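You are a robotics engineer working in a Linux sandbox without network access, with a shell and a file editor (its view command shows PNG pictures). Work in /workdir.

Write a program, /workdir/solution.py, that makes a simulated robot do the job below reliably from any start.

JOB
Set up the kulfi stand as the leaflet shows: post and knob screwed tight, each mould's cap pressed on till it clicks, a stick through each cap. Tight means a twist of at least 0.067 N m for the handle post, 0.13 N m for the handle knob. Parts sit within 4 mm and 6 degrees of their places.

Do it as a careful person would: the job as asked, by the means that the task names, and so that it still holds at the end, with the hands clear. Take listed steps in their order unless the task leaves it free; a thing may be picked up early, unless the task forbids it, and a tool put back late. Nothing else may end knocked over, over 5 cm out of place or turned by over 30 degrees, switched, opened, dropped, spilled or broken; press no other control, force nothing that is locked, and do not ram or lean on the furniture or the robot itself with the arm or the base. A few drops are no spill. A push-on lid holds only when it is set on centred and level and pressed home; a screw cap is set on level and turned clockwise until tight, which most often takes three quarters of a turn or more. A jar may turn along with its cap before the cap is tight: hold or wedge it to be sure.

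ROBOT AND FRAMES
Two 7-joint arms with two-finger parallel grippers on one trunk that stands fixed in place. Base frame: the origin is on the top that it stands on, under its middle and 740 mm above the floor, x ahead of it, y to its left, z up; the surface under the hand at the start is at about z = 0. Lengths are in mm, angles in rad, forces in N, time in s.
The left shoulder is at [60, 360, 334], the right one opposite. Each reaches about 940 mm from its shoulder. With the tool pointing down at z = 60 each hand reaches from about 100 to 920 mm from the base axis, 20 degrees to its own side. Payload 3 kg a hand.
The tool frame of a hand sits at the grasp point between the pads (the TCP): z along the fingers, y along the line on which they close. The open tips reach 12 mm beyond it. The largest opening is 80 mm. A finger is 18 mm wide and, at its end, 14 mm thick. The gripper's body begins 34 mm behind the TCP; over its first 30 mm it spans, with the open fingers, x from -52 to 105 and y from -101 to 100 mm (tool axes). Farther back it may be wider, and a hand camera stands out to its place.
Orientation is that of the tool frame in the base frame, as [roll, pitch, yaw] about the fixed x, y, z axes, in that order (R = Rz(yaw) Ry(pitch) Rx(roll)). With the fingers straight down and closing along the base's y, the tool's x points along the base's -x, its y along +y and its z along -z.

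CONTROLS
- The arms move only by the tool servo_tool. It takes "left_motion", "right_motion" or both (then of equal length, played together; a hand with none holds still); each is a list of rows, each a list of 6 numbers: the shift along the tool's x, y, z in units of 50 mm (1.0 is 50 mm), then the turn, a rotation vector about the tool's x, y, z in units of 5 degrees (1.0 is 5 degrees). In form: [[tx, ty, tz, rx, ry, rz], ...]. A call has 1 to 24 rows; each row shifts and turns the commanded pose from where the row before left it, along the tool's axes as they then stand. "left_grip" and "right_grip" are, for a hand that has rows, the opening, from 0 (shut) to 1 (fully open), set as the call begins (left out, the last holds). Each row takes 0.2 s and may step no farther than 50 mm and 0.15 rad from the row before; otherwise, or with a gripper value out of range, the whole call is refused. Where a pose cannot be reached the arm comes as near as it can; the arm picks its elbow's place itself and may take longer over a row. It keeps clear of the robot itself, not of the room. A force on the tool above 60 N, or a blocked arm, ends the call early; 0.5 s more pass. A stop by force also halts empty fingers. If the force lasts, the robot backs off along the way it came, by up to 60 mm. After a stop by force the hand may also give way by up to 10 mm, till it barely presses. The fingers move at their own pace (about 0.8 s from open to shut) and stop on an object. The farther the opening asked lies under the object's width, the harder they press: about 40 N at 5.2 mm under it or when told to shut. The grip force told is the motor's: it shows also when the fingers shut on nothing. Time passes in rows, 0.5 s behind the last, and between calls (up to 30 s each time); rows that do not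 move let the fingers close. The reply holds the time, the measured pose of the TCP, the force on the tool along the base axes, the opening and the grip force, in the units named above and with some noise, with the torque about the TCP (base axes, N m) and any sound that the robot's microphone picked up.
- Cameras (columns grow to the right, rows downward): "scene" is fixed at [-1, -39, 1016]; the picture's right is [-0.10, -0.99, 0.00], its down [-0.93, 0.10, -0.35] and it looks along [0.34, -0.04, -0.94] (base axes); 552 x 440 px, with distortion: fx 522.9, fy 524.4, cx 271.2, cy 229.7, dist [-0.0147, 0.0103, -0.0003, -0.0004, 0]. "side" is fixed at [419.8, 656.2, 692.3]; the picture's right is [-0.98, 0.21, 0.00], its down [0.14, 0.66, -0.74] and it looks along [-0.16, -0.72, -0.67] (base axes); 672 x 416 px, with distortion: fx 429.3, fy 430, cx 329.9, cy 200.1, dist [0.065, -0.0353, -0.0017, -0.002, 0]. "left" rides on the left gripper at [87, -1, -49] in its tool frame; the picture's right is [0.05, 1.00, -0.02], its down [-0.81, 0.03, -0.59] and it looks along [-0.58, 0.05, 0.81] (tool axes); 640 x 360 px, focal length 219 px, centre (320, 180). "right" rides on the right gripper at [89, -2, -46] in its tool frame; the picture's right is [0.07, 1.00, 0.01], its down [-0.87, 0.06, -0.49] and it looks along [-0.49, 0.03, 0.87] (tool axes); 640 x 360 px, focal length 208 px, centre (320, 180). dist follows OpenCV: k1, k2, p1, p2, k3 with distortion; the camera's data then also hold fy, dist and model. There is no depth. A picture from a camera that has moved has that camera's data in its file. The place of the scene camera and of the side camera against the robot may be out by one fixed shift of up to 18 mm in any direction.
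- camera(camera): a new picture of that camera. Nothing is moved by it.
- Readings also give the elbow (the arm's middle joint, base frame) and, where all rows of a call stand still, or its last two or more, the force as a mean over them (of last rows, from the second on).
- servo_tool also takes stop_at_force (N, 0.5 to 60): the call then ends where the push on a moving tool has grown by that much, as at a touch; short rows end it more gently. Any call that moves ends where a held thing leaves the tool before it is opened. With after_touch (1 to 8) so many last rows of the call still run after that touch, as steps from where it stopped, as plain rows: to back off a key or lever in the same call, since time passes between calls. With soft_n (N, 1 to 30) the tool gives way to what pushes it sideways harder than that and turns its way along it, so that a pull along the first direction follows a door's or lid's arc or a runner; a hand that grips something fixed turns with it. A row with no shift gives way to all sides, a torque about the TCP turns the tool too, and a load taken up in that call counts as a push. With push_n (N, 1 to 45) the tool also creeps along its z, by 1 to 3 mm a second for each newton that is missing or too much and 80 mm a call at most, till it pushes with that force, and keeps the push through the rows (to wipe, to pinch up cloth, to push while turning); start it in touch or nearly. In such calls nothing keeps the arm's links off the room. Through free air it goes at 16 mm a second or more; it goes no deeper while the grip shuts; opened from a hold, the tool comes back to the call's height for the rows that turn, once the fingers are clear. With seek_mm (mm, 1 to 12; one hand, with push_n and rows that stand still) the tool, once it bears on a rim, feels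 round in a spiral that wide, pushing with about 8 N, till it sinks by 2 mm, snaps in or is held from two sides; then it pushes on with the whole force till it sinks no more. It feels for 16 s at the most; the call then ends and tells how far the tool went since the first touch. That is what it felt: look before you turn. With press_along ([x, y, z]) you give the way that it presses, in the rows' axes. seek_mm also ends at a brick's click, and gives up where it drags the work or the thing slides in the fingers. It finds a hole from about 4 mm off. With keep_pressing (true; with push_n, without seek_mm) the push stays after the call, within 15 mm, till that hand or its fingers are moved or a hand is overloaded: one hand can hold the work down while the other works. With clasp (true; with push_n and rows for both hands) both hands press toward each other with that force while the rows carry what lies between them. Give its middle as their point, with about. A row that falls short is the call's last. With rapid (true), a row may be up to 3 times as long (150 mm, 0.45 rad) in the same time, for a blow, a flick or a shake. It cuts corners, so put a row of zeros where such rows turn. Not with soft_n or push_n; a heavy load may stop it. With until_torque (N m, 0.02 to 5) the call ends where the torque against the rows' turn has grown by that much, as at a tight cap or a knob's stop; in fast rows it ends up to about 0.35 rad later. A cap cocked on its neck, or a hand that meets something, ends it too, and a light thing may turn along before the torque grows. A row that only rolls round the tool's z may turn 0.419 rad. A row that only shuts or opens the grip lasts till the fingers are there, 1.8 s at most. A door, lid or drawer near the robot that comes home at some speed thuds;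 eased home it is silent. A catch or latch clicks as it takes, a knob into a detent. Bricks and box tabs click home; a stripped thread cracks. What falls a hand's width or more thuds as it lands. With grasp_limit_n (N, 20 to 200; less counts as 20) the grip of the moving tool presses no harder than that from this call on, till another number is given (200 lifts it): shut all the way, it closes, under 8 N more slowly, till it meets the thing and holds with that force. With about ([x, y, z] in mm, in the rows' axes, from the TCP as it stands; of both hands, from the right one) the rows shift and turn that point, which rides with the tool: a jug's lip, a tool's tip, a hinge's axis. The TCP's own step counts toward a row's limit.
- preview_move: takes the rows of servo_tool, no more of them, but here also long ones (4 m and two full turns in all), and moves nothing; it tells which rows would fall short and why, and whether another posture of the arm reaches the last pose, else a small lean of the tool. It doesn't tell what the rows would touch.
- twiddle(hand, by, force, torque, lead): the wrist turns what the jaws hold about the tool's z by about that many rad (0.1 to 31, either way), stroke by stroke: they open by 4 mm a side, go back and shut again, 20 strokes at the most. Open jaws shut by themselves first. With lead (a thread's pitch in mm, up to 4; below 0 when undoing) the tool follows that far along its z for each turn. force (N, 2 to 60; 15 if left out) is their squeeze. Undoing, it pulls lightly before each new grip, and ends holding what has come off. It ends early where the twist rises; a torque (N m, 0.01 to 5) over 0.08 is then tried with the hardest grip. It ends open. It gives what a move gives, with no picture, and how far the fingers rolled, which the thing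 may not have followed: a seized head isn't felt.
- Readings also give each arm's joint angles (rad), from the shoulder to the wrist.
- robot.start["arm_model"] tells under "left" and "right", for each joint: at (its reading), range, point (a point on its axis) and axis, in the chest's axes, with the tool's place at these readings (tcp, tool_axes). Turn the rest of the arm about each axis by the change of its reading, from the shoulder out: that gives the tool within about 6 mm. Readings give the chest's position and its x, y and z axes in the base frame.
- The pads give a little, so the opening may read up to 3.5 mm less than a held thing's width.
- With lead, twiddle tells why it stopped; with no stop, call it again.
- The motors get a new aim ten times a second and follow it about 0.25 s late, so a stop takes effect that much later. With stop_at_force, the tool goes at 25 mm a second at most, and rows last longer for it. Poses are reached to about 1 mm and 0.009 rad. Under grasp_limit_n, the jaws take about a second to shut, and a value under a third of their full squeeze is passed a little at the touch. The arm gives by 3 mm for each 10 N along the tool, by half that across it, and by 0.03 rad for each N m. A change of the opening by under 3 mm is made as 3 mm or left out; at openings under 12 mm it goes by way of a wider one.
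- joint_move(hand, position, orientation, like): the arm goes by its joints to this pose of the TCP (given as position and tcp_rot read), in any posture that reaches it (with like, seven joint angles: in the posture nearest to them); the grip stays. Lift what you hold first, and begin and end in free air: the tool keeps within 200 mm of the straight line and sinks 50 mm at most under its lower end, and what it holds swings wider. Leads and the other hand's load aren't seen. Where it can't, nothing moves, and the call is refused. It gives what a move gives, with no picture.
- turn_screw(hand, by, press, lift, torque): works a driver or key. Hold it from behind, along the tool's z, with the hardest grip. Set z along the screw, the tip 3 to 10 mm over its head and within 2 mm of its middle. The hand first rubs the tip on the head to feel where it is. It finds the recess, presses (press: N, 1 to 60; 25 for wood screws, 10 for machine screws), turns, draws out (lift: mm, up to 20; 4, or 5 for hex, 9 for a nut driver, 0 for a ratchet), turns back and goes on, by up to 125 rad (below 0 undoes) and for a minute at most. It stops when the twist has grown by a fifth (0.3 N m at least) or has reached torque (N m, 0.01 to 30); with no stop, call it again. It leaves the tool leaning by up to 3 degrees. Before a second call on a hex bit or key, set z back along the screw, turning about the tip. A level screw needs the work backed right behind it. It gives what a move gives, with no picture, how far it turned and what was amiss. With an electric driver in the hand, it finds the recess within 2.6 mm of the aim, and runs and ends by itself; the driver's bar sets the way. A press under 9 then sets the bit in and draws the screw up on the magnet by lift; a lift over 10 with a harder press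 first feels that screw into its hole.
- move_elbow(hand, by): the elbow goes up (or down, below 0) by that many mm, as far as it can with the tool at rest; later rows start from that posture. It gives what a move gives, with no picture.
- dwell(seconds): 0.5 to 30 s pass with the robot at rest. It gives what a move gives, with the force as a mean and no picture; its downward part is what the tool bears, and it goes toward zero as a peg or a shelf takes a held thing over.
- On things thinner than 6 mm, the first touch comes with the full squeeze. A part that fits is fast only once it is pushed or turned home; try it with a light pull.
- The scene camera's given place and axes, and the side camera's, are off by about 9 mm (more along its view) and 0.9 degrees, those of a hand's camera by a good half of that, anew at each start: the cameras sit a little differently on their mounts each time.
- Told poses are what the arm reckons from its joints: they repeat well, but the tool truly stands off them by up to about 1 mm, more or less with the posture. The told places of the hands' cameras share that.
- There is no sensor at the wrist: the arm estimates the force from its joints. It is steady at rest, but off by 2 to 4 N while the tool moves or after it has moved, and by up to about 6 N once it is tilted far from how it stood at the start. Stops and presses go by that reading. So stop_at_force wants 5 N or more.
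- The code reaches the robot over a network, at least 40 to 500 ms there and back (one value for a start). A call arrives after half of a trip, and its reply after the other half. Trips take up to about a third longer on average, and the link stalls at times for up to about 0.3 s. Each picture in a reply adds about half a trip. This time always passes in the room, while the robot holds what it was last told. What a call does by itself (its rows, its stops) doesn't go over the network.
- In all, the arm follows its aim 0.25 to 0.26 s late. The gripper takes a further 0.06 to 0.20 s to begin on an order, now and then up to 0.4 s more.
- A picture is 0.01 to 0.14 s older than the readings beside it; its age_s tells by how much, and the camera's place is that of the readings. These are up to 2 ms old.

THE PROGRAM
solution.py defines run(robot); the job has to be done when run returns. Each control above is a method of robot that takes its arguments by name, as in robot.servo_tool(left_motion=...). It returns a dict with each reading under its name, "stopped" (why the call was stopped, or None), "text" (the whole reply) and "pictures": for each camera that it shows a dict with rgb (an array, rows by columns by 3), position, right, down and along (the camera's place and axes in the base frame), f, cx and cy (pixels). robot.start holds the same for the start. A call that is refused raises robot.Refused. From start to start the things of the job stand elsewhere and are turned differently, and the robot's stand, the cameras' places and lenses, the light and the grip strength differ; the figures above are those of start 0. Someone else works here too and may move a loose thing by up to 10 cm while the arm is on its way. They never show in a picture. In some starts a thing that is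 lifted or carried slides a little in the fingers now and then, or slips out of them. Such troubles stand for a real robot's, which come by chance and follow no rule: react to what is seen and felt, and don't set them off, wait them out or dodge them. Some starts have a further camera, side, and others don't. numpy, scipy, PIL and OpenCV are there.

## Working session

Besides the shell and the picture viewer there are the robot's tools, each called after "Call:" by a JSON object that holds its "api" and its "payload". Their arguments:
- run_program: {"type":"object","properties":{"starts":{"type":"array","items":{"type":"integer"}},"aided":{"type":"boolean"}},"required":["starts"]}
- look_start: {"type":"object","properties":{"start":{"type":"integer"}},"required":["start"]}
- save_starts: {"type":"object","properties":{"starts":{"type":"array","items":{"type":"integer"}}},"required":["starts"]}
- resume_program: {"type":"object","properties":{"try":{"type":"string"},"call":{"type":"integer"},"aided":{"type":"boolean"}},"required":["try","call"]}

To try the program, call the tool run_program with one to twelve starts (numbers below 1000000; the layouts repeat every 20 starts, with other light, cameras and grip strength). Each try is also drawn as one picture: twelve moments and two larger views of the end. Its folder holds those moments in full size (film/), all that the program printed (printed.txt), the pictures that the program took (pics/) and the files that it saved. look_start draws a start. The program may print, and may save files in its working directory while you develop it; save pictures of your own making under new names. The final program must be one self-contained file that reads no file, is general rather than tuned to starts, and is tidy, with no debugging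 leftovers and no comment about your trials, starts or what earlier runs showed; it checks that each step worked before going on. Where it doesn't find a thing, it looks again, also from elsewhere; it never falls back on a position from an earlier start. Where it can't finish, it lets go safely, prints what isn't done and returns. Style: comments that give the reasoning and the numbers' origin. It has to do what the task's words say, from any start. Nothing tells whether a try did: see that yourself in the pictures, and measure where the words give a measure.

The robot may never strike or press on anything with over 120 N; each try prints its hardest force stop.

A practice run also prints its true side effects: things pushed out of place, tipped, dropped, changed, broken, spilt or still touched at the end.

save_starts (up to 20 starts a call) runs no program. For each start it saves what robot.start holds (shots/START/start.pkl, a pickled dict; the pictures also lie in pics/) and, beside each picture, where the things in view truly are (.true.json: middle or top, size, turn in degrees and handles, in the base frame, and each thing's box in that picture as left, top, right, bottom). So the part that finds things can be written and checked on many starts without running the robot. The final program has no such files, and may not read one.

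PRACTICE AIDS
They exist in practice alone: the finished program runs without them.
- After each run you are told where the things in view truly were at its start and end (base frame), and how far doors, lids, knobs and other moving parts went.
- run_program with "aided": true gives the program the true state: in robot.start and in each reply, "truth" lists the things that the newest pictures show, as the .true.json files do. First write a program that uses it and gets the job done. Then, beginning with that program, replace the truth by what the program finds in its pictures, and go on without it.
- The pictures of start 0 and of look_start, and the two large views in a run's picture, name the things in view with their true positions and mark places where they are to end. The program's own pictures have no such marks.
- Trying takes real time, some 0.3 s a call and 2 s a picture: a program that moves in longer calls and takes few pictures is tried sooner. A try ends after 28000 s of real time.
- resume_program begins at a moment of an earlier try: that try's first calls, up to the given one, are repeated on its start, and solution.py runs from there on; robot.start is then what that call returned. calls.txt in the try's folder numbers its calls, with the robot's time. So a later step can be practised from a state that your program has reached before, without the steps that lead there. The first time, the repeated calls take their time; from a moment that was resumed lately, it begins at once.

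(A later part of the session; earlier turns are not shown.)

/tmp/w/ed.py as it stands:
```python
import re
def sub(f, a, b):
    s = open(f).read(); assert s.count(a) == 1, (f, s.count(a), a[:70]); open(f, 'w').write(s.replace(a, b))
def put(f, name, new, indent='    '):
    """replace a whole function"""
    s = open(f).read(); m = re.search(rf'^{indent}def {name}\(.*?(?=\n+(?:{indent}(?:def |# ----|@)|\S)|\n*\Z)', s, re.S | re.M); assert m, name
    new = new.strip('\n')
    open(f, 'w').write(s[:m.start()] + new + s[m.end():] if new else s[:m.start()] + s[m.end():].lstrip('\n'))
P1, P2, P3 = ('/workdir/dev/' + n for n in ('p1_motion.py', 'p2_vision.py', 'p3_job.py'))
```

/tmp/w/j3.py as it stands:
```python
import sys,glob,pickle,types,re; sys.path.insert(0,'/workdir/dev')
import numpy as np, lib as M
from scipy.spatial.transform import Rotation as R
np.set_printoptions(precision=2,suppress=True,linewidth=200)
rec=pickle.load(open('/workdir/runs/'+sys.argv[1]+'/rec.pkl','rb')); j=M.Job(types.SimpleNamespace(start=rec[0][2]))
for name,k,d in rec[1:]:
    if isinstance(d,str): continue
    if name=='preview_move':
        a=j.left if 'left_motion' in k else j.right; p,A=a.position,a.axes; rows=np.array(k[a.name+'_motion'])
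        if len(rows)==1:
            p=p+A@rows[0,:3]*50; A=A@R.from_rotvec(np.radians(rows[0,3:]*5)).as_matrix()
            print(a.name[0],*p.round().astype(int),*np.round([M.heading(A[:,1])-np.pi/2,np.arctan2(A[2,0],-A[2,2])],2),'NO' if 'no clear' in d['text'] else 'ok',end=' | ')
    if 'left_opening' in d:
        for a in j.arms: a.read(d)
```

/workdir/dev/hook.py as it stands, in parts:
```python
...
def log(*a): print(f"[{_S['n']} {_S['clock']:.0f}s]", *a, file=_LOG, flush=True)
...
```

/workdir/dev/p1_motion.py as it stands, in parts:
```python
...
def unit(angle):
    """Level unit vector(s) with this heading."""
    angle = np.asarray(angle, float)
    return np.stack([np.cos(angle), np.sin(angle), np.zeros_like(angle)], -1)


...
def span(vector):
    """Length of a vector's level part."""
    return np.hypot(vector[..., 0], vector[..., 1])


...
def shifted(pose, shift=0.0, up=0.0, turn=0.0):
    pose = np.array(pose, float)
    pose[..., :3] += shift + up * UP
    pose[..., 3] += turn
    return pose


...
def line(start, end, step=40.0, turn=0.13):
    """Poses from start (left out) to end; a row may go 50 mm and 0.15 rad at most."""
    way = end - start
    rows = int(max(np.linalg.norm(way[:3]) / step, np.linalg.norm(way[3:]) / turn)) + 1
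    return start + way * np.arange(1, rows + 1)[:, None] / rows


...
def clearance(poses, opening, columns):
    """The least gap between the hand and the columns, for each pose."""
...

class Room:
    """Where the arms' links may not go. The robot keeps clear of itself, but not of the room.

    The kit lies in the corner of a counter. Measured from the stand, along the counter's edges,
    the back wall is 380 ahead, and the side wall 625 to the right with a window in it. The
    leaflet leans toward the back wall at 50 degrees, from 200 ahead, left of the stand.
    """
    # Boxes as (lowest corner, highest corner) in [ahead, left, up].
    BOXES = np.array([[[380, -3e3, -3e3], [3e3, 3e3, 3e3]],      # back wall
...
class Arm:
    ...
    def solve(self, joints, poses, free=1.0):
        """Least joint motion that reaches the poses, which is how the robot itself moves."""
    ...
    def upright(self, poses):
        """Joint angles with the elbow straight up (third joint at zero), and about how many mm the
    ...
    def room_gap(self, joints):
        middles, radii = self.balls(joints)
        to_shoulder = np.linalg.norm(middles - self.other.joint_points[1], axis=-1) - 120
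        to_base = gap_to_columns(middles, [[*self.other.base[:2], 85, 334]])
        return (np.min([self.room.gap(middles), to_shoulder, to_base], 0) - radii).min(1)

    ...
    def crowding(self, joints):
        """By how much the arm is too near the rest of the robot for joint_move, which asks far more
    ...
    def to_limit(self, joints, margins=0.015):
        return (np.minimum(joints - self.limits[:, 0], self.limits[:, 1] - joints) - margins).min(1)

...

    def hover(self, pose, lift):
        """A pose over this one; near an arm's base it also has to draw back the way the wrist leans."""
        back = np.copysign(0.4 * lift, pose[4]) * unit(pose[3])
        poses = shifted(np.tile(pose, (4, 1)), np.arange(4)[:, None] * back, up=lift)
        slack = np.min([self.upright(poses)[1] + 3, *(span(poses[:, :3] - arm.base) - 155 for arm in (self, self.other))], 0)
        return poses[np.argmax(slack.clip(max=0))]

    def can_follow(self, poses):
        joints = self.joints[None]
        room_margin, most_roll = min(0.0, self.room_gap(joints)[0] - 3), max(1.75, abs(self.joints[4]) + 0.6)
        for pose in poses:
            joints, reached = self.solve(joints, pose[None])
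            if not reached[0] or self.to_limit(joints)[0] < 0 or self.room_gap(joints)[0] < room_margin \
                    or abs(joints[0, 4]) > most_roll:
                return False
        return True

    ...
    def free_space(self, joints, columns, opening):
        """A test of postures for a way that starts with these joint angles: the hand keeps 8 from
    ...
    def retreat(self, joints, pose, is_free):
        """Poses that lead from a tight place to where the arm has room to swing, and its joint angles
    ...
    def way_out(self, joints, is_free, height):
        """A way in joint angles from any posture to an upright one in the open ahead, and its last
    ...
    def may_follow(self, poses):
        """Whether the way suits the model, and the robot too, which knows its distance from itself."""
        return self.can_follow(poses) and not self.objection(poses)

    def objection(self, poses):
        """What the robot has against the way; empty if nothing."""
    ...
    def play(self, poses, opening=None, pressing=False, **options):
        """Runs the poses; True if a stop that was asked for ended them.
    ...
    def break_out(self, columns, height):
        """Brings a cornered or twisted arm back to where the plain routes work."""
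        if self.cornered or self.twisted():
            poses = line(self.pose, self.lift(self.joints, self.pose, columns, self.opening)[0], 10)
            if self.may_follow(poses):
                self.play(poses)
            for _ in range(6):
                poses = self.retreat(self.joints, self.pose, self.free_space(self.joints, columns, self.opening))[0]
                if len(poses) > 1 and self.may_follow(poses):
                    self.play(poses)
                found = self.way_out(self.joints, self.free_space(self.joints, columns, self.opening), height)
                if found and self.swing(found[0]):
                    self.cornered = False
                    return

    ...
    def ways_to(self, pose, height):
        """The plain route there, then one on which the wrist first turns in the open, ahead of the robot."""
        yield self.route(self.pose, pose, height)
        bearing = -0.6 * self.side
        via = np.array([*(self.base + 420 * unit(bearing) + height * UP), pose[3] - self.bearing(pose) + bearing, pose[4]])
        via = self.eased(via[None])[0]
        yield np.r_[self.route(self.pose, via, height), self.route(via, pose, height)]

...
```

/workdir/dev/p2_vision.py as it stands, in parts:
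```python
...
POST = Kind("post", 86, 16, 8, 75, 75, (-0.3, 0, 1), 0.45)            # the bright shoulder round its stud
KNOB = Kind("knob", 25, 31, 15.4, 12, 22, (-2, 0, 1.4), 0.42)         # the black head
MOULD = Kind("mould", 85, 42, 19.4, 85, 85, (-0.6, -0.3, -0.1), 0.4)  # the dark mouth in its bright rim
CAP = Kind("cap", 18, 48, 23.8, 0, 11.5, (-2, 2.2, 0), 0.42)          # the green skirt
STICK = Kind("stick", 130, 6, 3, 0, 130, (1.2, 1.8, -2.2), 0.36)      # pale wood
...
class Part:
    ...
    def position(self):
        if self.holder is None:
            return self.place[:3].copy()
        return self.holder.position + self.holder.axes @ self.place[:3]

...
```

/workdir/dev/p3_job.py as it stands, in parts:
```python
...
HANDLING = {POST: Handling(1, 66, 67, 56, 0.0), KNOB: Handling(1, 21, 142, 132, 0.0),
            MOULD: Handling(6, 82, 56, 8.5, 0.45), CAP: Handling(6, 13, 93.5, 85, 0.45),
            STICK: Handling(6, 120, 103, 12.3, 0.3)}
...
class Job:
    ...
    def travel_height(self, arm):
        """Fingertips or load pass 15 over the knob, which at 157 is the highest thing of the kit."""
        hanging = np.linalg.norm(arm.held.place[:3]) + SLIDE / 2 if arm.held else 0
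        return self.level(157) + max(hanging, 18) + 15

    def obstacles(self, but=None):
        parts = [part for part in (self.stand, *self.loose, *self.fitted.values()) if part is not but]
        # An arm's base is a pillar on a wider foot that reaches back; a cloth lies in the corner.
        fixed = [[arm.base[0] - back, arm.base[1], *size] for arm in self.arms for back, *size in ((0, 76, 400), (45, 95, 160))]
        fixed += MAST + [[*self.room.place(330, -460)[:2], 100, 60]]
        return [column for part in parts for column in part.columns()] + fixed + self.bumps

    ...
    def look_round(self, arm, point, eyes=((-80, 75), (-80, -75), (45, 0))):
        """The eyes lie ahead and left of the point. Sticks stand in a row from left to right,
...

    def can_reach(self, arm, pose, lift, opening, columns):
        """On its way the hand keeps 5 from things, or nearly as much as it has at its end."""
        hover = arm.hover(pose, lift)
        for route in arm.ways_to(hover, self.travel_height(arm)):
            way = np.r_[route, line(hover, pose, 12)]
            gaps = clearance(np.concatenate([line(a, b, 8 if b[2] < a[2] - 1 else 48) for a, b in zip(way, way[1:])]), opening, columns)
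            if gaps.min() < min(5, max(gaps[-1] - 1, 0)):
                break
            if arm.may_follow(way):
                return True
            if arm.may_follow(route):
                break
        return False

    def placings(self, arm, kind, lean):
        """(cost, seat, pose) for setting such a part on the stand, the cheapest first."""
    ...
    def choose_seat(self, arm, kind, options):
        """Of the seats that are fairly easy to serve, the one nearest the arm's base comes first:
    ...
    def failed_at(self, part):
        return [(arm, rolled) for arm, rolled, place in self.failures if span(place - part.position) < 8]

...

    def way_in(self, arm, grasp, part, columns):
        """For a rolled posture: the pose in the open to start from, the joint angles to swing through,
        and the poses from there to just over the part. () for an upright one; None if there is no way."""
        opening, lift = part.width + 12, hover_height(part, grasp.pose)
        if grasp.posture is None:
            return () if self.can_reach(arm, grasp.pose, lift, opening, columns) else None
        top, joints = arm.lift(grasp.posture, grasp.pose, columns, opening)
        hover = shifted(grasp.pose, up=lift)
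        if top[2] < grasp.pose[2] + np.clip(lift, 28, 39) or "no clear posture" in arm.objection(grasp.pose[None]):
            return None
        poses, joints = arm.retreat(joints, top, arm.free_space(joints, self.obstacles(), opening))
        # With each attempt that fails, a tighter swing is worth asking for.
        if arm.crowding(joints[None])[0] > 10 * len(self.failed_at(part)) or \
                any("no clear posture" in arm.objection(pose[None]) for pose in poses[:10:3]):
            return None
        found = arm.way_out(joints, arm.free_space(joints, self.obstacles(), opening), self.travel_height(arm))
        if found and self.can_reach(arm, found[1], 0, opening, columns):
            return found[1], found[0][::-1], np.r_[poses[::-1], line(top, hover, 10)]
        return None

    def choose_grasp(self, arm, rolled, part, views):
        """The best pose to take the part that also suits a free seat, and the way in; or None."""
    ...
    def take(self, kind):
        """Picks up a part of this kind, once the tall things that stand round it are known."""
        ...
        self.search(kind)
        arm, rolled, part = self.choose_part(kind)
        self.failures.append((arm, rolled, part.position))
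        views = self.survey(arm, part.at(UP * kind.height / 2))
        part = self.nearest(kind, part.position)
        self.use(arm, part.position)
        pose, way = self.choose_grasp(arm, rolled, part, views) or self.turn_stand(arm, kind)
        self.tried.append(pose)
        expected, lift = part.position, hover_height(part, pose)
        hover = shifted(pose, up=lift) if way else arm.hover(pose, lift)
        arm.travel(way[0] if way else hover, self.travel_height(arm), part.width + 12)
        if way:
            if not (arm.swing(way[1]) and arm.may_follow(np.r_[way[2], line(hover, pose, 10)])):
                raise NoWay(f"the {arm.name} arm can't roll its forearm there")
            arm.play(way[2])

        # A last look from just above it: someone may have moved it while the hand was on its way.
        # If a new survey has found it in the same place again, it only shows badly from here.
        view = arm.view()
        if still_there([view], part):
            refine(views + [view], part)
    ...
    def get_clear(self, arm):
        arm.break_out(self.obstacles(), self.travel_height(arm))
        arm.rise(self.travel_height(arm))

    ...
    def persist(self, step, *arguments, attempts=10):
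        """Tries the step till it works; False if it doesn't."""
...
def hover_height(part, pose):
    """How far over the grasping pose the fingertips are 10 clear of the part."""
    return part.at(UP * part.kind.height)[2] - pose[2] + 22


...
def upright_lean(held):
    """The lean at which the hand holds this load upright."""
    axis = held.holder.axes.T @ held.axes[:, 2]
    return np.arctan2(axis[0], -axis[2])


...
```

```bash
cd /tmp/w; cat > e46.py <<'E'
from ed import *
put(P1,'hover','''
    def hover(self, pose, lift):
        """A pose over this one; near an arm's base it also has to draw back the way the wrist leans."""
        back = np.copysign(0.4 * lift, pose[4]) * unit(pose[3])
        poses = shifted(np.tile(pose, (4, 1)), np.arange(4)[:, None] * back, up=lift)
        slacks = [self.upright(poses)[1] + 3, *(span(poses[:, :3] - arm.base) - 155 for arm in (self, self.other))]
        return poses[np.argmax(np.clip(slacks, -40, 0).sum(0))]
''')
put(P1,'can_follow','''
    def follow(self, joints, poses):
        """The joint angles at each of the poses, as far as they can be reached."""
        postures = [joints]
        for pose in poses:
            ahead, reached = self.solve(postures[-1][None], pose[None])
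            if not reached[0] or self.to_limit(ahead)[0] < 0:
                return None
            postures.append(ahead[0])
        return np.array(postures)

    def can_follow(self, poses):
        postures = self.follow(self.joints, poses)
        if postures is None:
            return False
        gaps, rolls = self.room_gap(postures), np.abs(postures[:, 4])
        return gaps.min() >= min(0, gaps[0] - 3) and rolls.max() <= max(1.75, rolls[0] + 0.6)
''')
sub(P1,"The joint angles at each of the poses, as far as they can be reached.","These joint angles and those at each of the poses; None if one is out of reach.")
put(P1,'lift','')
sub(P1,'''            poses = line(self.pose, self.lift(self.joints, self.pose, columns, self.opening)[0], 10)
            if self.may_follow(poses):
''','''            poses = line(self.pose, self.hover(self.pose, 30), 10)
            if keeps_clear(np.r_[poses[::-1], [self.pose]], self.opening, columns) and self.may_follow(poses):
''')
sub(P1,'''class Room:''','''def keeps_clear(way, opening, columns):
    """Whether the hand stays 5 from things, or nearly as far as it is at the way's end."""
    gaps = clearance(np.concatenate([line(a, b, 8 if b[2] < a[2] - 1 else 48) for a, b in zip(way, way[1:])]), opening, columns)
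    return gaps.min() >= min(5, gaps[-1] - 1)


class Room:''')
put(P3,'can_reach','''
    def can_reach(self, arm, pose, lift, opening, columns):
        hover = arm.hover(pose, lift)
        for route in arm.ways_to(hover, self.travel_height(arm)):
            way = np.r_[route, line(hover, pose, 12)]
            if not keeps_clear(way, opening, columns):
                break
            if arm.may_follow(way):
                return True
            if arm.may_follow(route):
                break
        return False
''')
put(P3,'way_in','''
    def way_in(self, arm, grasp, part, columns):
        """For a rolled posture: the pose in the open to start from, the joint angles to swing through,
        and the poses from there to just over the part. () for an upright one; None if there is no way."""
        opening, lift = part.width + 12, hover_height(part, grasp.pose)
        if grasp.posture is None:
            return () if self.can_reach(arm, grasp.pose, lift, opening, columns) else None
        hover = arm.hover(grasp.pose, lift)
        postures = arm.follow(grasp.posture, line(grasp.pose, hover, 10))
        if postures is None or not keeps_clear([hover, grasp.pose], opening, columns):
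            return None
        poses, joints = arm.retreat(postures[-1], hover, arm.free_space(postures[-1], self.obstacles(), opening))
        # With each attempt that fails, a tighter swing is worth asking for.
        if arm.crowding(joints[None])[0] > 10 * len(self.failed_at(part)) or \\
                any("no clear posture" in arm.objection(pose[None]) for pose in (grasp.pose, *poses[:10:3])):
            return None
        found = arm.way_out(joints, arm.free_space(joints, self.obstacles(), opening), self.travel_height(arm))
        if found and self.can_reach(arm, found[1], 0, opening, columns):
            return found[1], found[0][::-1], poses[::-1]
        return None
''')
sub(P3,'''        expected, lift = part.position, hover_height(part, pose)
        hover = shifted(pose, up=lift) if way else arm.hover(pose, lift)
''','''        expected, hover = part.position, arm.hover(pose, hover_height(part, pose))
''')
E
python3 e46.py; grep -n "most_roll\|rolls" /workdir/dev/p1_motion.py; /workdir/dev/bexp
```

```text
237:        # A joint at its end makes the robot throw the elbow about, and so does a forearm that rolls
321:        gaps, rolls = self.room_gap(postures), np.abs(postures[:, 4])
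322:        return gaps.min() >= min(0, gaps[0] - 3) and rolls.max() <= max(1.75, rolls[0] + 0.6)
```

```bash
cd /tmp/w; cat > e47.py <<'E'
from ed import *
put(P1,'can_follow','''
    def can_follow(self, poses, most_roll=np.pi):
        postures = self.follow(self.joints, poses)
        if postures is None:
            return False
        gaps, rolls = self.room_gap(postures), np.abs(postures[:, 4])
        return gaps.min() >= min(0, gaps[0] - 3) and rolls.max() <= max(most_roll, rolls[0] + 0.6)
''')
put(P1,'may_follow','''
    def may_follow(self, poses, most_roll=1.75):
        """Whether the way suits the model, without the forearm flipping over, and the robot too,
        which knows its distance from itself."""
        return self.can_follow(poses, most_roll) and not self.objection(poses)
''')
sub(P1,'len(poses) > 1 and self.may_follow(poses)','len(poses) > 1 and self.may_follow(poses, np.pi)')
sub(P3,'line(hover, pose, 10)])):','line(hover, pose, 10)], np.pi)):')
E
python3 e47.py; /workdir/dev/bexp
```

```text
(no output)
```

Call:
{"api": "run_program", "payload": {"starts": [71], "aided": true}}

```text
start 71: the program ran to its end; ended at 274 s after 180 calls; force stops 0; side effects: kulfi cap2 is still touched; picture: runs/041_start71/film.png
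truly, at the start (base frame, mm): kulfi stand middle [297.0, 95.0, 29.0], turned -96.0 degrees; kulfi mould middle [364.0, 396.0, 46.0], turned -114.0 degrees; kulfi stick middle [445.0, -99.0, 68.0], turned 84.0 degrees; kulfi mould middle [332.0, 350.0, 46.0], turned 45.0 degrees; kulfi stick middle [440.0, -139.0, 68.0], turned 84.0 degrees; kulfi mould middle [420.0, 290.0, 46.0], turned 101.0 degrees; kulfi stick middle [436.0, -178.0, 68.0], turned 84.0 degrees; kulfi mould middle [427.0, 474.0, 46.0], turned -68.0 degrees; kulfi stick middle [432.0, -218.0, 68.0], turned 84.0 degrees; kulfi mould middle [445.0, 158.0, 38.0], turned -122.0 degrees; kulfi stick middle [428.0, -258.0, 68.0], turned 84.0 degrees; kulfi mould middle [452.0, 48.0, 38.0], turned 119.0 degrees; kulfi stick middle [424.0, -297.0, 68.0], turned 84.0 degrees; handle post middle [240.0, 310.0, 46.0], turned 119.0 degrees; handle knob middle [246.0, 348.0, 16.0], turned -125.0 degrees; kulfi mould cap middle [252.0, -94.0, 12.0], turned -134.0 degrees
truly, at the end (base frame, mm): kulfi stand middle [297.0, 95.0, 29.0], turned -96.0 degrees; kulfi mould middle [364.0, 396.0, 46.0], turned -114.0 degrees; kulfi stick middle [445.0, -99.0, 68.0], turned 84.0 degrees; kulfi mould middle [332.0, 350.0, 46.0], turned 45.0 degrees; kulfi stick middle [440.0, -139.0, 68.0], turned 84.0 degrees; kulfi mould middle [420.0, 290.0, 46.0], turned 101.0 degrees; kulfi stick middle [436.0, -178.0, 68.0], turned 84.0 degrees; kulfi mould middle [427.0, 474.0, 46.0], turned -68.0 degrees; kulfi stick middle [432.0, -218.0, 68.0], turned 84.0 degrees; kulfi mould middle [445.0, 158.0, 38.0], turned -122.0 degrees; kulfi stick middle [428.0, -258.0, 68.0], turned 84.0 degrees; kulfi mould middle [452.0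, 48.0, 38.0], turned 119.0 degrees; kulfi stick middle [424.0, -297.0, 68.0], turned 84.0 degrees; handle post middle [240.0, 310.0, 46.0], turned 119.0 degrees; handle knob middle [246.0, 348.0, 16.0], turned -125.0 degrees; kulfi mould cap middle [252.0, -94.0, 12.0], turned -134.0 degrees
Setback: the right hand can't get at a cap that way
```

```bash
cd /workdir; dev/tr 041 "TROUBLE|GOT|choose_grasp|= False" 170 10; python3 /tmp/w/j3.py 041_start71 | cut -c1-700
```

```text
== 041_start71 [180 274s] END real 238 cpu 53 pics 38
[126 194s] !! TROUBLE the right hand can't get at a cap that way in choose_grasp
[150 221s] < choose_grasp left True cap[25.35 -239.51 -4.22] (V,V,V) = [25.05 -239.33 12.71 -7.77 -0.55] ROLLED [2.04 0.28 -0.63 2.12 -2.69 -0.27 -3.46]
[180 274s] GOT cap False [0.79 -0.17 -0.02 2.8 -0.71 0.02 -2.42]
l 25 -239 13 -1.75 -0.55 NO | l 25 -239 13 -1.48 -0.55 ok | l 23 -212 36 -1.48 -0.55 ok | l 42 -213 56 -1.37 -0.57 ok | l 64 -201 91 -1.43 -0.6 ok | l 81 -169 133 -1.37 -0.56 ok | 
```

```bash
cd /tmp/w; cat > exp.py <<'E'


def run(robot):
    job = Job(robot)
    job.persist(job.get_bearings)
    rng = np.random.default_rng(int(abs(job.stand.position[1]) * 100))
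    gone = {k: 0 for k in HANDLING}
    wanted = job.wanted
    job.wanted = lambda kind: wanted(kind) - gone[kind]
    job.searched = {k: 9 for k in ()}

    def drop(kind):
        arm = job.take(kind)
        gone[kind] += 1
        try:
            seat, pose = job.choose_seat(arm, kind, job.placings(arm, kind, upright_lean(arm.held))) or (0, np.r_[job.stand.position, arm.pose[3:]])
            h = job.travel_height(arm)
            way = arm.route(arm.pose, np.r_[pose[:2], h, pose[3:]], h)
            k = rng.integers(1, len(way) - 1)
            arm.play(way[:k])
            arm.play(way[k:k + 3], arm.opening + 5)
        finally:
            arm.held = None
        at = arm.position * [1, 1, 0]
        log('DROP', kind.name, arm.position)
        job.tried = []
        job.get_clear(arm)
        job.look_round(arm, at)
        log('DROPEND')

    for kind, good, bad in ((POST, 0, 1), (KNOB, 0, 1), (MOULD, 3, 2), (CAP, 2, 3), (STICK, 0, 4)):
        free = job.free_seats
        if kind in (CAP, STICK):
            job.free_seats = lambda k, free=free: [s for s in free(k) if (MOULD, s) in job.fitted] if k is CAP and len(job.fitted) < 5 else free(k)
        for _ in range(good):
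            job.persist(job.add, kind, attempts=2)
        for _ in range(bad):
            job.persist(drop, kind, attempts=2)
            job.searched[kind] = 6
E
/workdir/dev/bexp
```

```text
(no output)
```

Call:
{"api": "run_program", "payload": {"starts": [20,21,22,25,27,30], "aided": true}}

```text
start 20: the program ran to its end; ended at 852 s after 723 calls; force stops 0; side effects: kulfi mould3 was dropped, not set down; picture: runs/042_start20/film.png
truly, at the start (base frame, mm): kulfi stand middle [300.0, -29.0, 31.0], turned -86.0 degrees; kulfi mould middle [320.0, 325.0, 47.0], turned 138.0 degrees; kulfi stick middle [452.0, -174.0, 68.0], turned 102.0 degrees; kulfi mould middle [460.0, 16.0, 40.0], turned -74.0 degrees; kulfi stick middle [460.0, -211.0, 68.0], turned 102.0 degrees; kulfi mould middle [458.0, 138.0, 47.0], turned -24.0 degrees; kulfi stick middle [467.0, -247.0, 68.0], turned 102.0 degrees; kulfi mould middle [458.0, 328.0, 47.0], turned -30.0 degrees; kulfi stick middle [475.0, -284.0, 68.0], turned 102.0 degrees; kulfi mould middle [384.0, 246.0, 47.0], turned -11.0 degrees; kulfi stick middle [482.0, -320.0, 68.0], turned 102.0 degrees; kulfi mould middle [384.0, 182.0, 47.0], turned 55.0 degrees; kulfi stick middle [490.0, -357.0, 68.0], turned 102.0 degrees; handle post middle [253.0, 177.0, 48.0], turned -124.0 degrees; handle knob middle [99.0, 233.0, 12.0], turned 136.0 degrees; kulfi mould cap middle [168.0, -275.0, 8.0], turned 97.0 degrees
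truly, at the end (base frame, mm): kulfi stand middle [296.0, -39.0, 31.0], turned -82.0 degrees; kulfi mould middle [243.0, -18.0, 47.0], turned 43.0 degrees; kulfi stick middle [453.0, -173.0, 68.0], turned 103.0 degrees; kulfi mould middle [233.0, -378.0, 20.0], turned 108.0 degrees; kulfi stick middle [459.0, -210.0, 68.0], turned 102.0 degrees; kulfi mould middle [458.0, 138.0, 47.0], turned -24.0 degrees; kulfi stick middle [302.0, -11.0, 51.0], turned -109.0 degrees; kulfi mould middle [459.0, 233.0, 23.0], turned -5.0 degrees; kulfi stick middle [334.0, -81.0, 29.0], turned 126.0 degrees; kulfi mould middle [288.0, 18.0, 47.0], turned -48.0 degrees; kulfi stick middle [476.0, -284.0, 68.0], turned 133.0 degrees; kulfi mould middle [341.0, -4.0, 47.0], turned 31.0 degrees; kulfi stick middle [490.0, -357.0, 68.0], turned 102.0 degrees; handle post middle [329.0, 70.0, 7.0], turned 22.0 degrees; handle knob middle [103.0, -125.0, 14.0], turned 67.0 degrees; kulfi mould cap middle [168.0, -275.0, 8.0], turned 97.0 degrees
Setback: a mould did not go in
Setback: the stand is not to be seen
Setback: a cap is no longer where it was
Setback: the stand is not to be seen
Setback: a cap is no longer where it was
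Setback: no cap was found that a hand can get at
Setback: no cap was found that a hand can get at

start 21: the program ran to its end; ended at 965 s after 815 calls; force stops 0; side effects: kulfi stick4 was dropped, not set down; picture: runs/042_start21/film.png
truly, at the start (base frame, mm): kulfi stand middle [318.0, -63.0, 26.0], turned -90.0 degrees; kulfi mould middle [359.0, 256.0, 45.0], turned 59.0 degrees; kulfi stick middle [465.0, -222.0, 69.0], turned 90.0 degrees; kulfi mould middle [352.0, 164.0, 45.0], turned 120.0 degrees; kulfi stick middle [465.0, -265.0, 69.0], turned 90.0 degrees; kulfi mould middle [343.0, 105.0, 45.0], turned -156.0 degrees; kulfi stick middle [465.0, -307.0, 69.0], turned 90.0 degrees; kulfi mould middle [501.0, 67.0, 45.0], turned 107.0 degrees; kulfi stick middle [465.0, -350.0, 69.0], turned 90.0 degrees; kulfi mould middle [446.0, 244.0, 45.0], turned -3.0 degrees; kulfi stick middle [442.0, -399.0, 69.0], turned -12.0 degrees; kulfi mould middle [484.0, -73.0, 36.0], turned -171.0 degrees; kulfi stick middle [444.0, -424.0, 69.0], turned -27.0 degrees; handle post middle [246.0, 183.0, 45.0], turned -136.0 degrees; handle knob middle [122.0, 139.0, 4.0], turned 153.0 degrees; kulfi mould cap middle [280.0, -216.0, 9.0], turned 61.0 degrees
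truly, at the end (base frame, mm): kulfi stand middle [318.0, -63.0, 26.0], turned -90.0 degrees; kulfi mould middle [261.0, -30.0, 45.0], turned -24.0 degrees; kulfi stick middle [465.0, -222.0, 69.0], turned 90.0 degrees; kulfi mould middle [319.0, 2.0, 45.0], turned 130.0 degrees; kulfi stick middle [372.0, -121.0, 4.0], turned -137.0 degrees; kulfi mould middle [262.0, -97.0, 45.0], turned 179.0 degrees; kulfi stick middle [465.0, -307.0, 69.0], turned 90.0 degrees; kulfi mould middle [493.0, 109.0, 17.0], turned -5.0 degrees; kulfi stick middle [344.0, -151.0, 53.0], turned 87.0 degrees; kulfi mould middle [428.0, -38.0, 8.0], turned -147.0 degrees; kulfi stick middle [308.0, -126.0, 25.0], turned 92.0 degrees; kulfi mould middle [491.0, 4.0, 8.0], turned 39.0 degrees; kulfi stick middle [372.0, -431.0, 2.0], turned 89.0 degrees; handle post middle [352.0, -155.0, 8.0], turned 15.0 degrees; handle knob middle [207.0, 24.0, 4.0], turned 179.0 degrees; kulfi mould cap middle [261.0, -30.0, 90.0], turned -178.0 degrees
Setback: the stand is not to be seen
Setback: the stand is not to be seen

start 22: the program ran to its end; ended at 1057 s after 909 calls; force stops 0; side effects: kulfi mould5 was dropped, not set down; picture: runs/042_start22/film.png
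truly, at the start (base frame, mm): kulfi stand middle [286.0, 14.0, 33.0], turned -86.0 degrees; kulfi mould middle [285.0, 402.0, 51.0], turned 137.0 degrees; kulfi stick middle [444.0, -141.0, 74.0], turned 94.0 degrees; kulfi mould middle [334.0, 303.0, 51.0], turned 119.0 degrees; kulfi stick middle [447.0, -182.0, 74.0], turned 94.0 degrees; kulfi mould middle [294.0, 215.0, 51.0], turned 150.0 degrees; kulfi stick middle [450.0, -224.0, 74.0], turned 94.0 degrees; kulfi mould middle [437.0, 239.0, 51.0], turned -162.0 degrees; kulfi stick middle [453.0, -266.0, 74.0], turned 94.0 degrees; kulfi mould middle [399.0, 314.0, 51.0], turned 174.0 degrees; kulfi stick middle [455.0, -307.0, 74.0], turned 94.0 degrees; kulfi mould middle [356.0, 219.0, 51.0], turned -32.0 degrees; kulfi stick middle [458.0, -349.0, 74.0], turned 94.0 degrees; handle post middle [198.0, 257.0, 51.0], turned -137.0 degrees; handle knob middle [167.0, 233.0, 19.0], turned 135.0 degrees; kulfi mould cap middle [274.0, -169.0, 16.0], turned -49.0 degrees
truly, at the end (base frame, mm): kulfi stand middle [286.0, 14.0, 33.0], turned -86.0 degrees; kulfi mould middle [282.0, 80.0, 51.0], turned 75.0 degrees; kulfi stick middle [444.0, -141.0, 74.0], turned 94.0 degrees; kulfi mould middle [334.0, 303.0, 51.0], turned 119.0 degrees; kulfi stick middle [412.0, -27.0, 1.0], turned -166.0 degrees; kulfi mould middle [294.0, 215.0, 51.0], turned 150.0 degrees; kulfi stick middle [450.0, -224.0, 74.0], turned 94.0 degrees; kulfi mould middle [228.0, 42.0, 51.0], turned 118.0 degrees; kulfi stick middle [398.0, -129.0, 9.0], turned 30.0 degrees; kulfi mould middle [339.0, 50.0, 51.0], turned 134.0 degrees; kulfi stick middle [455.0, -307.0, 74.0], turned 94.0 degrees; kulfi mould middle [356.0,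 201.0, 51.0], turned -35.0 degrees; kulfi stick middle [359.0, -99.0, 9.0], turned -151.0 degrees; handle post middle [236.0, 228.0, 51.0], turned -138.0 degrees; handle knob middle [167.0, 233.0, 19.0], turned 135.0 degrees; kulfi mould cap middle [310.0, 15.0, 62.0], turned 74.0 degrees
Setback: the left arm fell short
Setback: the hand met something beside a knob
Setback: a mould is no longer where it was
Setback: the stand is not to be seen
Setback: the stand is not to be seen
Setback: a cap is no longer where it was
Setback: a cap is no longer where it was

start 25: the program ran to its end; ended at 979 s after 666 calls; force stops 0; side effects: kulfi cap4 was dropped, not set down; picture: runs/042_start25/film.png
truly, at the start (base frame, mm): kulfi stand middle [312.0, -74.0, 31.0], turned -90.0 degrees; kulfi mould middle [348.0, 298.0, 49.0], turned 63.0 degrees; kulfi stick middle [465.0, -245.0, 72.0], turned 89.0 degrees; kulfi mould middle [374.0, 185.0, 49.0], turned 86.0 degrees; kulfi stick middle [464.0, -287.0, 72.0], turned 89.0 degrees; kulfi mould middle [322.0, 106.0, 49.0], turned 131.0 degrees; kulfi stick middle [463.0, -328.0, 72.0], turned 89.0 degrees; kulfi mould middle [463.0, 269.0, 49.0], turned 83.0 degrees; kulfi stick middle [463.0, -369.0, 72.0], turned 89.0 degrees; kulfi mould middle [470.0, 14.0, 41.0], turned -137.0 degrees; kulfi stick middle [462.0, -411.0, 72.0], turned 89.0 degrees; kulfi mould middle [389.0, 128.0, 49.0], turned -55.0 degrees; kulfi stick middle [461.0, -452.0, 72.0], turned 89.0 degrees; handle post middle [227.0, 147.0, 49.0], turned -140.0 degrees; handle knob middle [239.0, 248.0, 18.0], turned 130.0 degrees; kulfi mould cap middle [236.0, -313.0, 14.0], turned -137.0 degrees
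truly, at the end (base frame, mm): kulfi stand middle [312.0, -74.0, 31.0], turned -90.0 degrees; kulfi mould middle [256.0, -107.0, 49.0], turned 7.0 degrees; kulfi stick middle [464.0, -244.0, 72.0], turned 89.0 degrees; kulfi mould middle [313.0, -9.0, 49.0], turned 103.0 degrees; kulfi stick middle [174.0, -94.0, 4.0], turned 116.0 degrees; kulfi mould middle [258.0, -42.0, 49.0], turned 100.0 degrees; kulfi stick middle [540.0, -290.0, 4.0], turned -22.0 degrees; kulfi mould middle [466.0, 218.0, 49.0], turned 92.0 degrees; kulfi stick middle [341.0, -189.0, 0.0], turned 85.0 degrees; kulfi mould middle [338.0, -45.0, 67.0], turned -85.0 degrees; kulfi stick middle [313.0, -138.0, 39.0], turned 130.0 degrees; kulfi mould middle [390.0, 31.0, 18.0], turned 10.0 degrees; kulfi stick middle [461.0, -451.0, 72.0], turned 89.0 degrees; handle post middle [210.0, 189.0, 20.0], turned -161.0 degrees; handle knob middle [104.0, 74.0, 12.0], turned 51.0 degrees; kulfi mould cap middle [256.0, -108.0, 93.0], turned -95.0 degrees
Setback: stopped in row 8 (left hand): the held thing left the tool; the commanded pose is now the measured one
Setback: a cap is no longer where it was
Setback: the stand is not to be seen
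Setback: no cap was found that a hand can get at
Setback: no cap was found that a hand can get at

start 27: the program ran to its end; ended at 1075 s after 748 calls; force stops 0; side effects: kulfi stick3 was dropped, not set down; picture: runs/042_start27/film.png
truly, at the start (base frame, mm): kulfi stand middle [319.0, -58.0, 29.0], turned -88.0 degrees; kulfi mould middle [348.0, 213.0, 46.0], turned 142.0 degrees; kulfi stick middle [462.0, -219.0, 68.0], turned 94.0 degrees; kulfi mould middle [466.0, -38.0, 38.0], turned -88.0 degrees; kulfi stick middle [465.0, -258.0, 68.0], turned 94.0 degrees; kulfi mould middle [368.0, 111.0, 46.0], turned 48.0 degrees; kulfi stick middle [467.0, -298.0, 68.0], turned 94.0 degrees; kulfi mould middle [422.0, 281.0, 46.0], turned -118.0 degrees; kulfi stick middle [470.0, -337.0, 68.0], turned 94.0 degrees; kulfi mould middle [425.0, 191.0, 46.0], turned -24.0 degrees; kulfi stick middle [473.0, -377.0, 68.0], turned 94.0 degrees; kulfi mould middle [428.0, 102.0, 46.0], turned 86.0 degrees; kulfi stick middle [476.0, -417.0, 68.0], turned 94.0 degrees; handle post middle [251.0, 126.0, 46.0], turned 111.0 degrees; handle knob middle [97.0, 147.0, 8.0], turned -21.0 degrees; kulfi mould cap middle [303.0, -303.0, 13.0], turned 8.0 degrees
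truly, at the end (base frame, mm): kulfi stand middle [318.0, -59.0, 29.0], turned -87.0 degrees; kulfi mould middle [314.0, 2.0, 46.0], turned 114.0 degrees; kulfi stick middle [462.0, -219.0, 68.0], turned 94.0 degrees; kulfi mould middle [466.0, -38.0, 38.0], turned -88.0 degrees; kulfi stick middle [368.0, -112.0, 14.0], turned 67.0 degrees; kulfi mould middle [369.0, -24.0, 46.0], turned 37.0 degrees; kulfi stick middle [260.0, -102.0, 12.0], turned -95.0 degrees; kulfi mould middle [263.0, -31.0, 46.0], turned 148.0 degrees; kulfi stick middle [264.0, -57.0, 7.0], turned 125.0 degrees; kulfi mould middle [452.0, 216.0, 35.0], turned -56.0 degrees; kulfi stick middle [306.0, -117.0, 12.0], turned 155.0 degrees; kulfi mould middle [428.0, 103.0, 47.0], turned 92.0 degrees; kulfi stick middle [476.0, -417.0, 68.0], turned 94.0 degrees; handle post middle [256.0, 116.0, 46.0], turned 111.0 degrees; handle knob middle [238.0, -118.0, 11.0], turned 83.0 degrees; kulfi mould cap middle [303.0, -303.0, 13.0], turned 8.0 degrees
Setback: the stand is not to be seen
Setback: the stand has been moved

start 30: the program ran to its end; ended at 912 s after 701 calls; force stops 0; side effects: kulfi cap4 was dropped, not set down; picture: runs/042_start30/film.png
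truly, at the start (base frame, mm): kulfi stand middle [321.0, 37.0, 29.0], turned -92.0 degrees; kulfi mould middle [394.0, 358.0, 46.0], turned 178.0 degrees; kulfi stick middle [449.0, -145.0, 70.0], turned 89.0 degrees; kulfi mould middle [380.0, 279.0, 46.0], turned 171.0 degrees; kulfi stick middle [449.0, -186.0, 70.0], turned 89.0 degrees; kulfi mould middle [474.0, 49.0, 38.0], turned -69.0 degrees; kulfi stick middle [448.0, -228.0, 70.0], turned 89.0 degrees; kulfi mould middle [468.0, 392.0, 46.0], turned 141.0 degrees; kulfi stick middle [447.0, -270.0, 70.0], turned 89.0 degrees; kulfi mould middle [473.0, 164.0, 46.0], turned 162.0 degrees; kulfi stick middle [446.0, -312.0, 70.0], turned 89.0 degrees; kulfi mould middle [378.0, 172.0, 46.0], turned -97.0 degrees; kulfi stick middle [445.0, -354.0, 70.0], turned 89.0 degrees; handle post middle [259.0, 258.0, 47.0], turned -120.0 degrees; handle knob middle [220.0, 331.0, 15.0], turned 96.0 degrees; kulfi mould cap middle [161.0, -190.0, 8.0], turned 32.0 degrees
truly, at the end (base frame, mm): kulfi stand middle [325.0, 29.0, 29.0], turned -94.0 degrees; kulfi mould middle [395.0, 358.0, 46.0], turned 177.0 degrees; kulfi stick middle [496.0, -138.0, 5.0], turned 125.0 degrees; kulfi mould middle [380.0, 279.0, 46.0], turned 171.0 degrees; kulfi stick middle [436.0, -17.0, -3.0], turned 131.0 degrees; kulfi mould middle [271.0, 66.0, 46.0], turned -89.0 degrees; kulfi stick middle [191.0, 74.0, 1.0], turned -131.0 degrees; kulfi mould middle [267.0, 0.0, 46.0], turned 77.0 degrees; kulfi stick middle [447.0, -270.0, 70.0], turned 89.0 degrees; kulfi mould middle [328.0, 94.0, 46.0], turned -157.0 degrees; kulfi stick middle [269.0, 19.0, 27.0], turned 117.0 degrees; kulfi mould middle [391.0, 173.0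, 19.0], turned -56.0 degrees; kulfi stick middle [445.0, -354.0, 70.0], turned 89.0 degrees; handle post middle [386.0, 118.0, 8.0], turned -89.0 degrees; handle knob middle [279.0, 313.0, 15.0], turned 103.0 degrees; kulfi mould cap middle [161.0, -190.0, 8.0], turned 32.0 degrees
Setback: a mould did not go in
Setback: the stand has been moved
Setback: the hand met nothing where the stand should be
Setback: the hand met nothing where the stand should be
Setback: no cap was found that a hand can get at
Setback: no cap was found that a hand can get at
```

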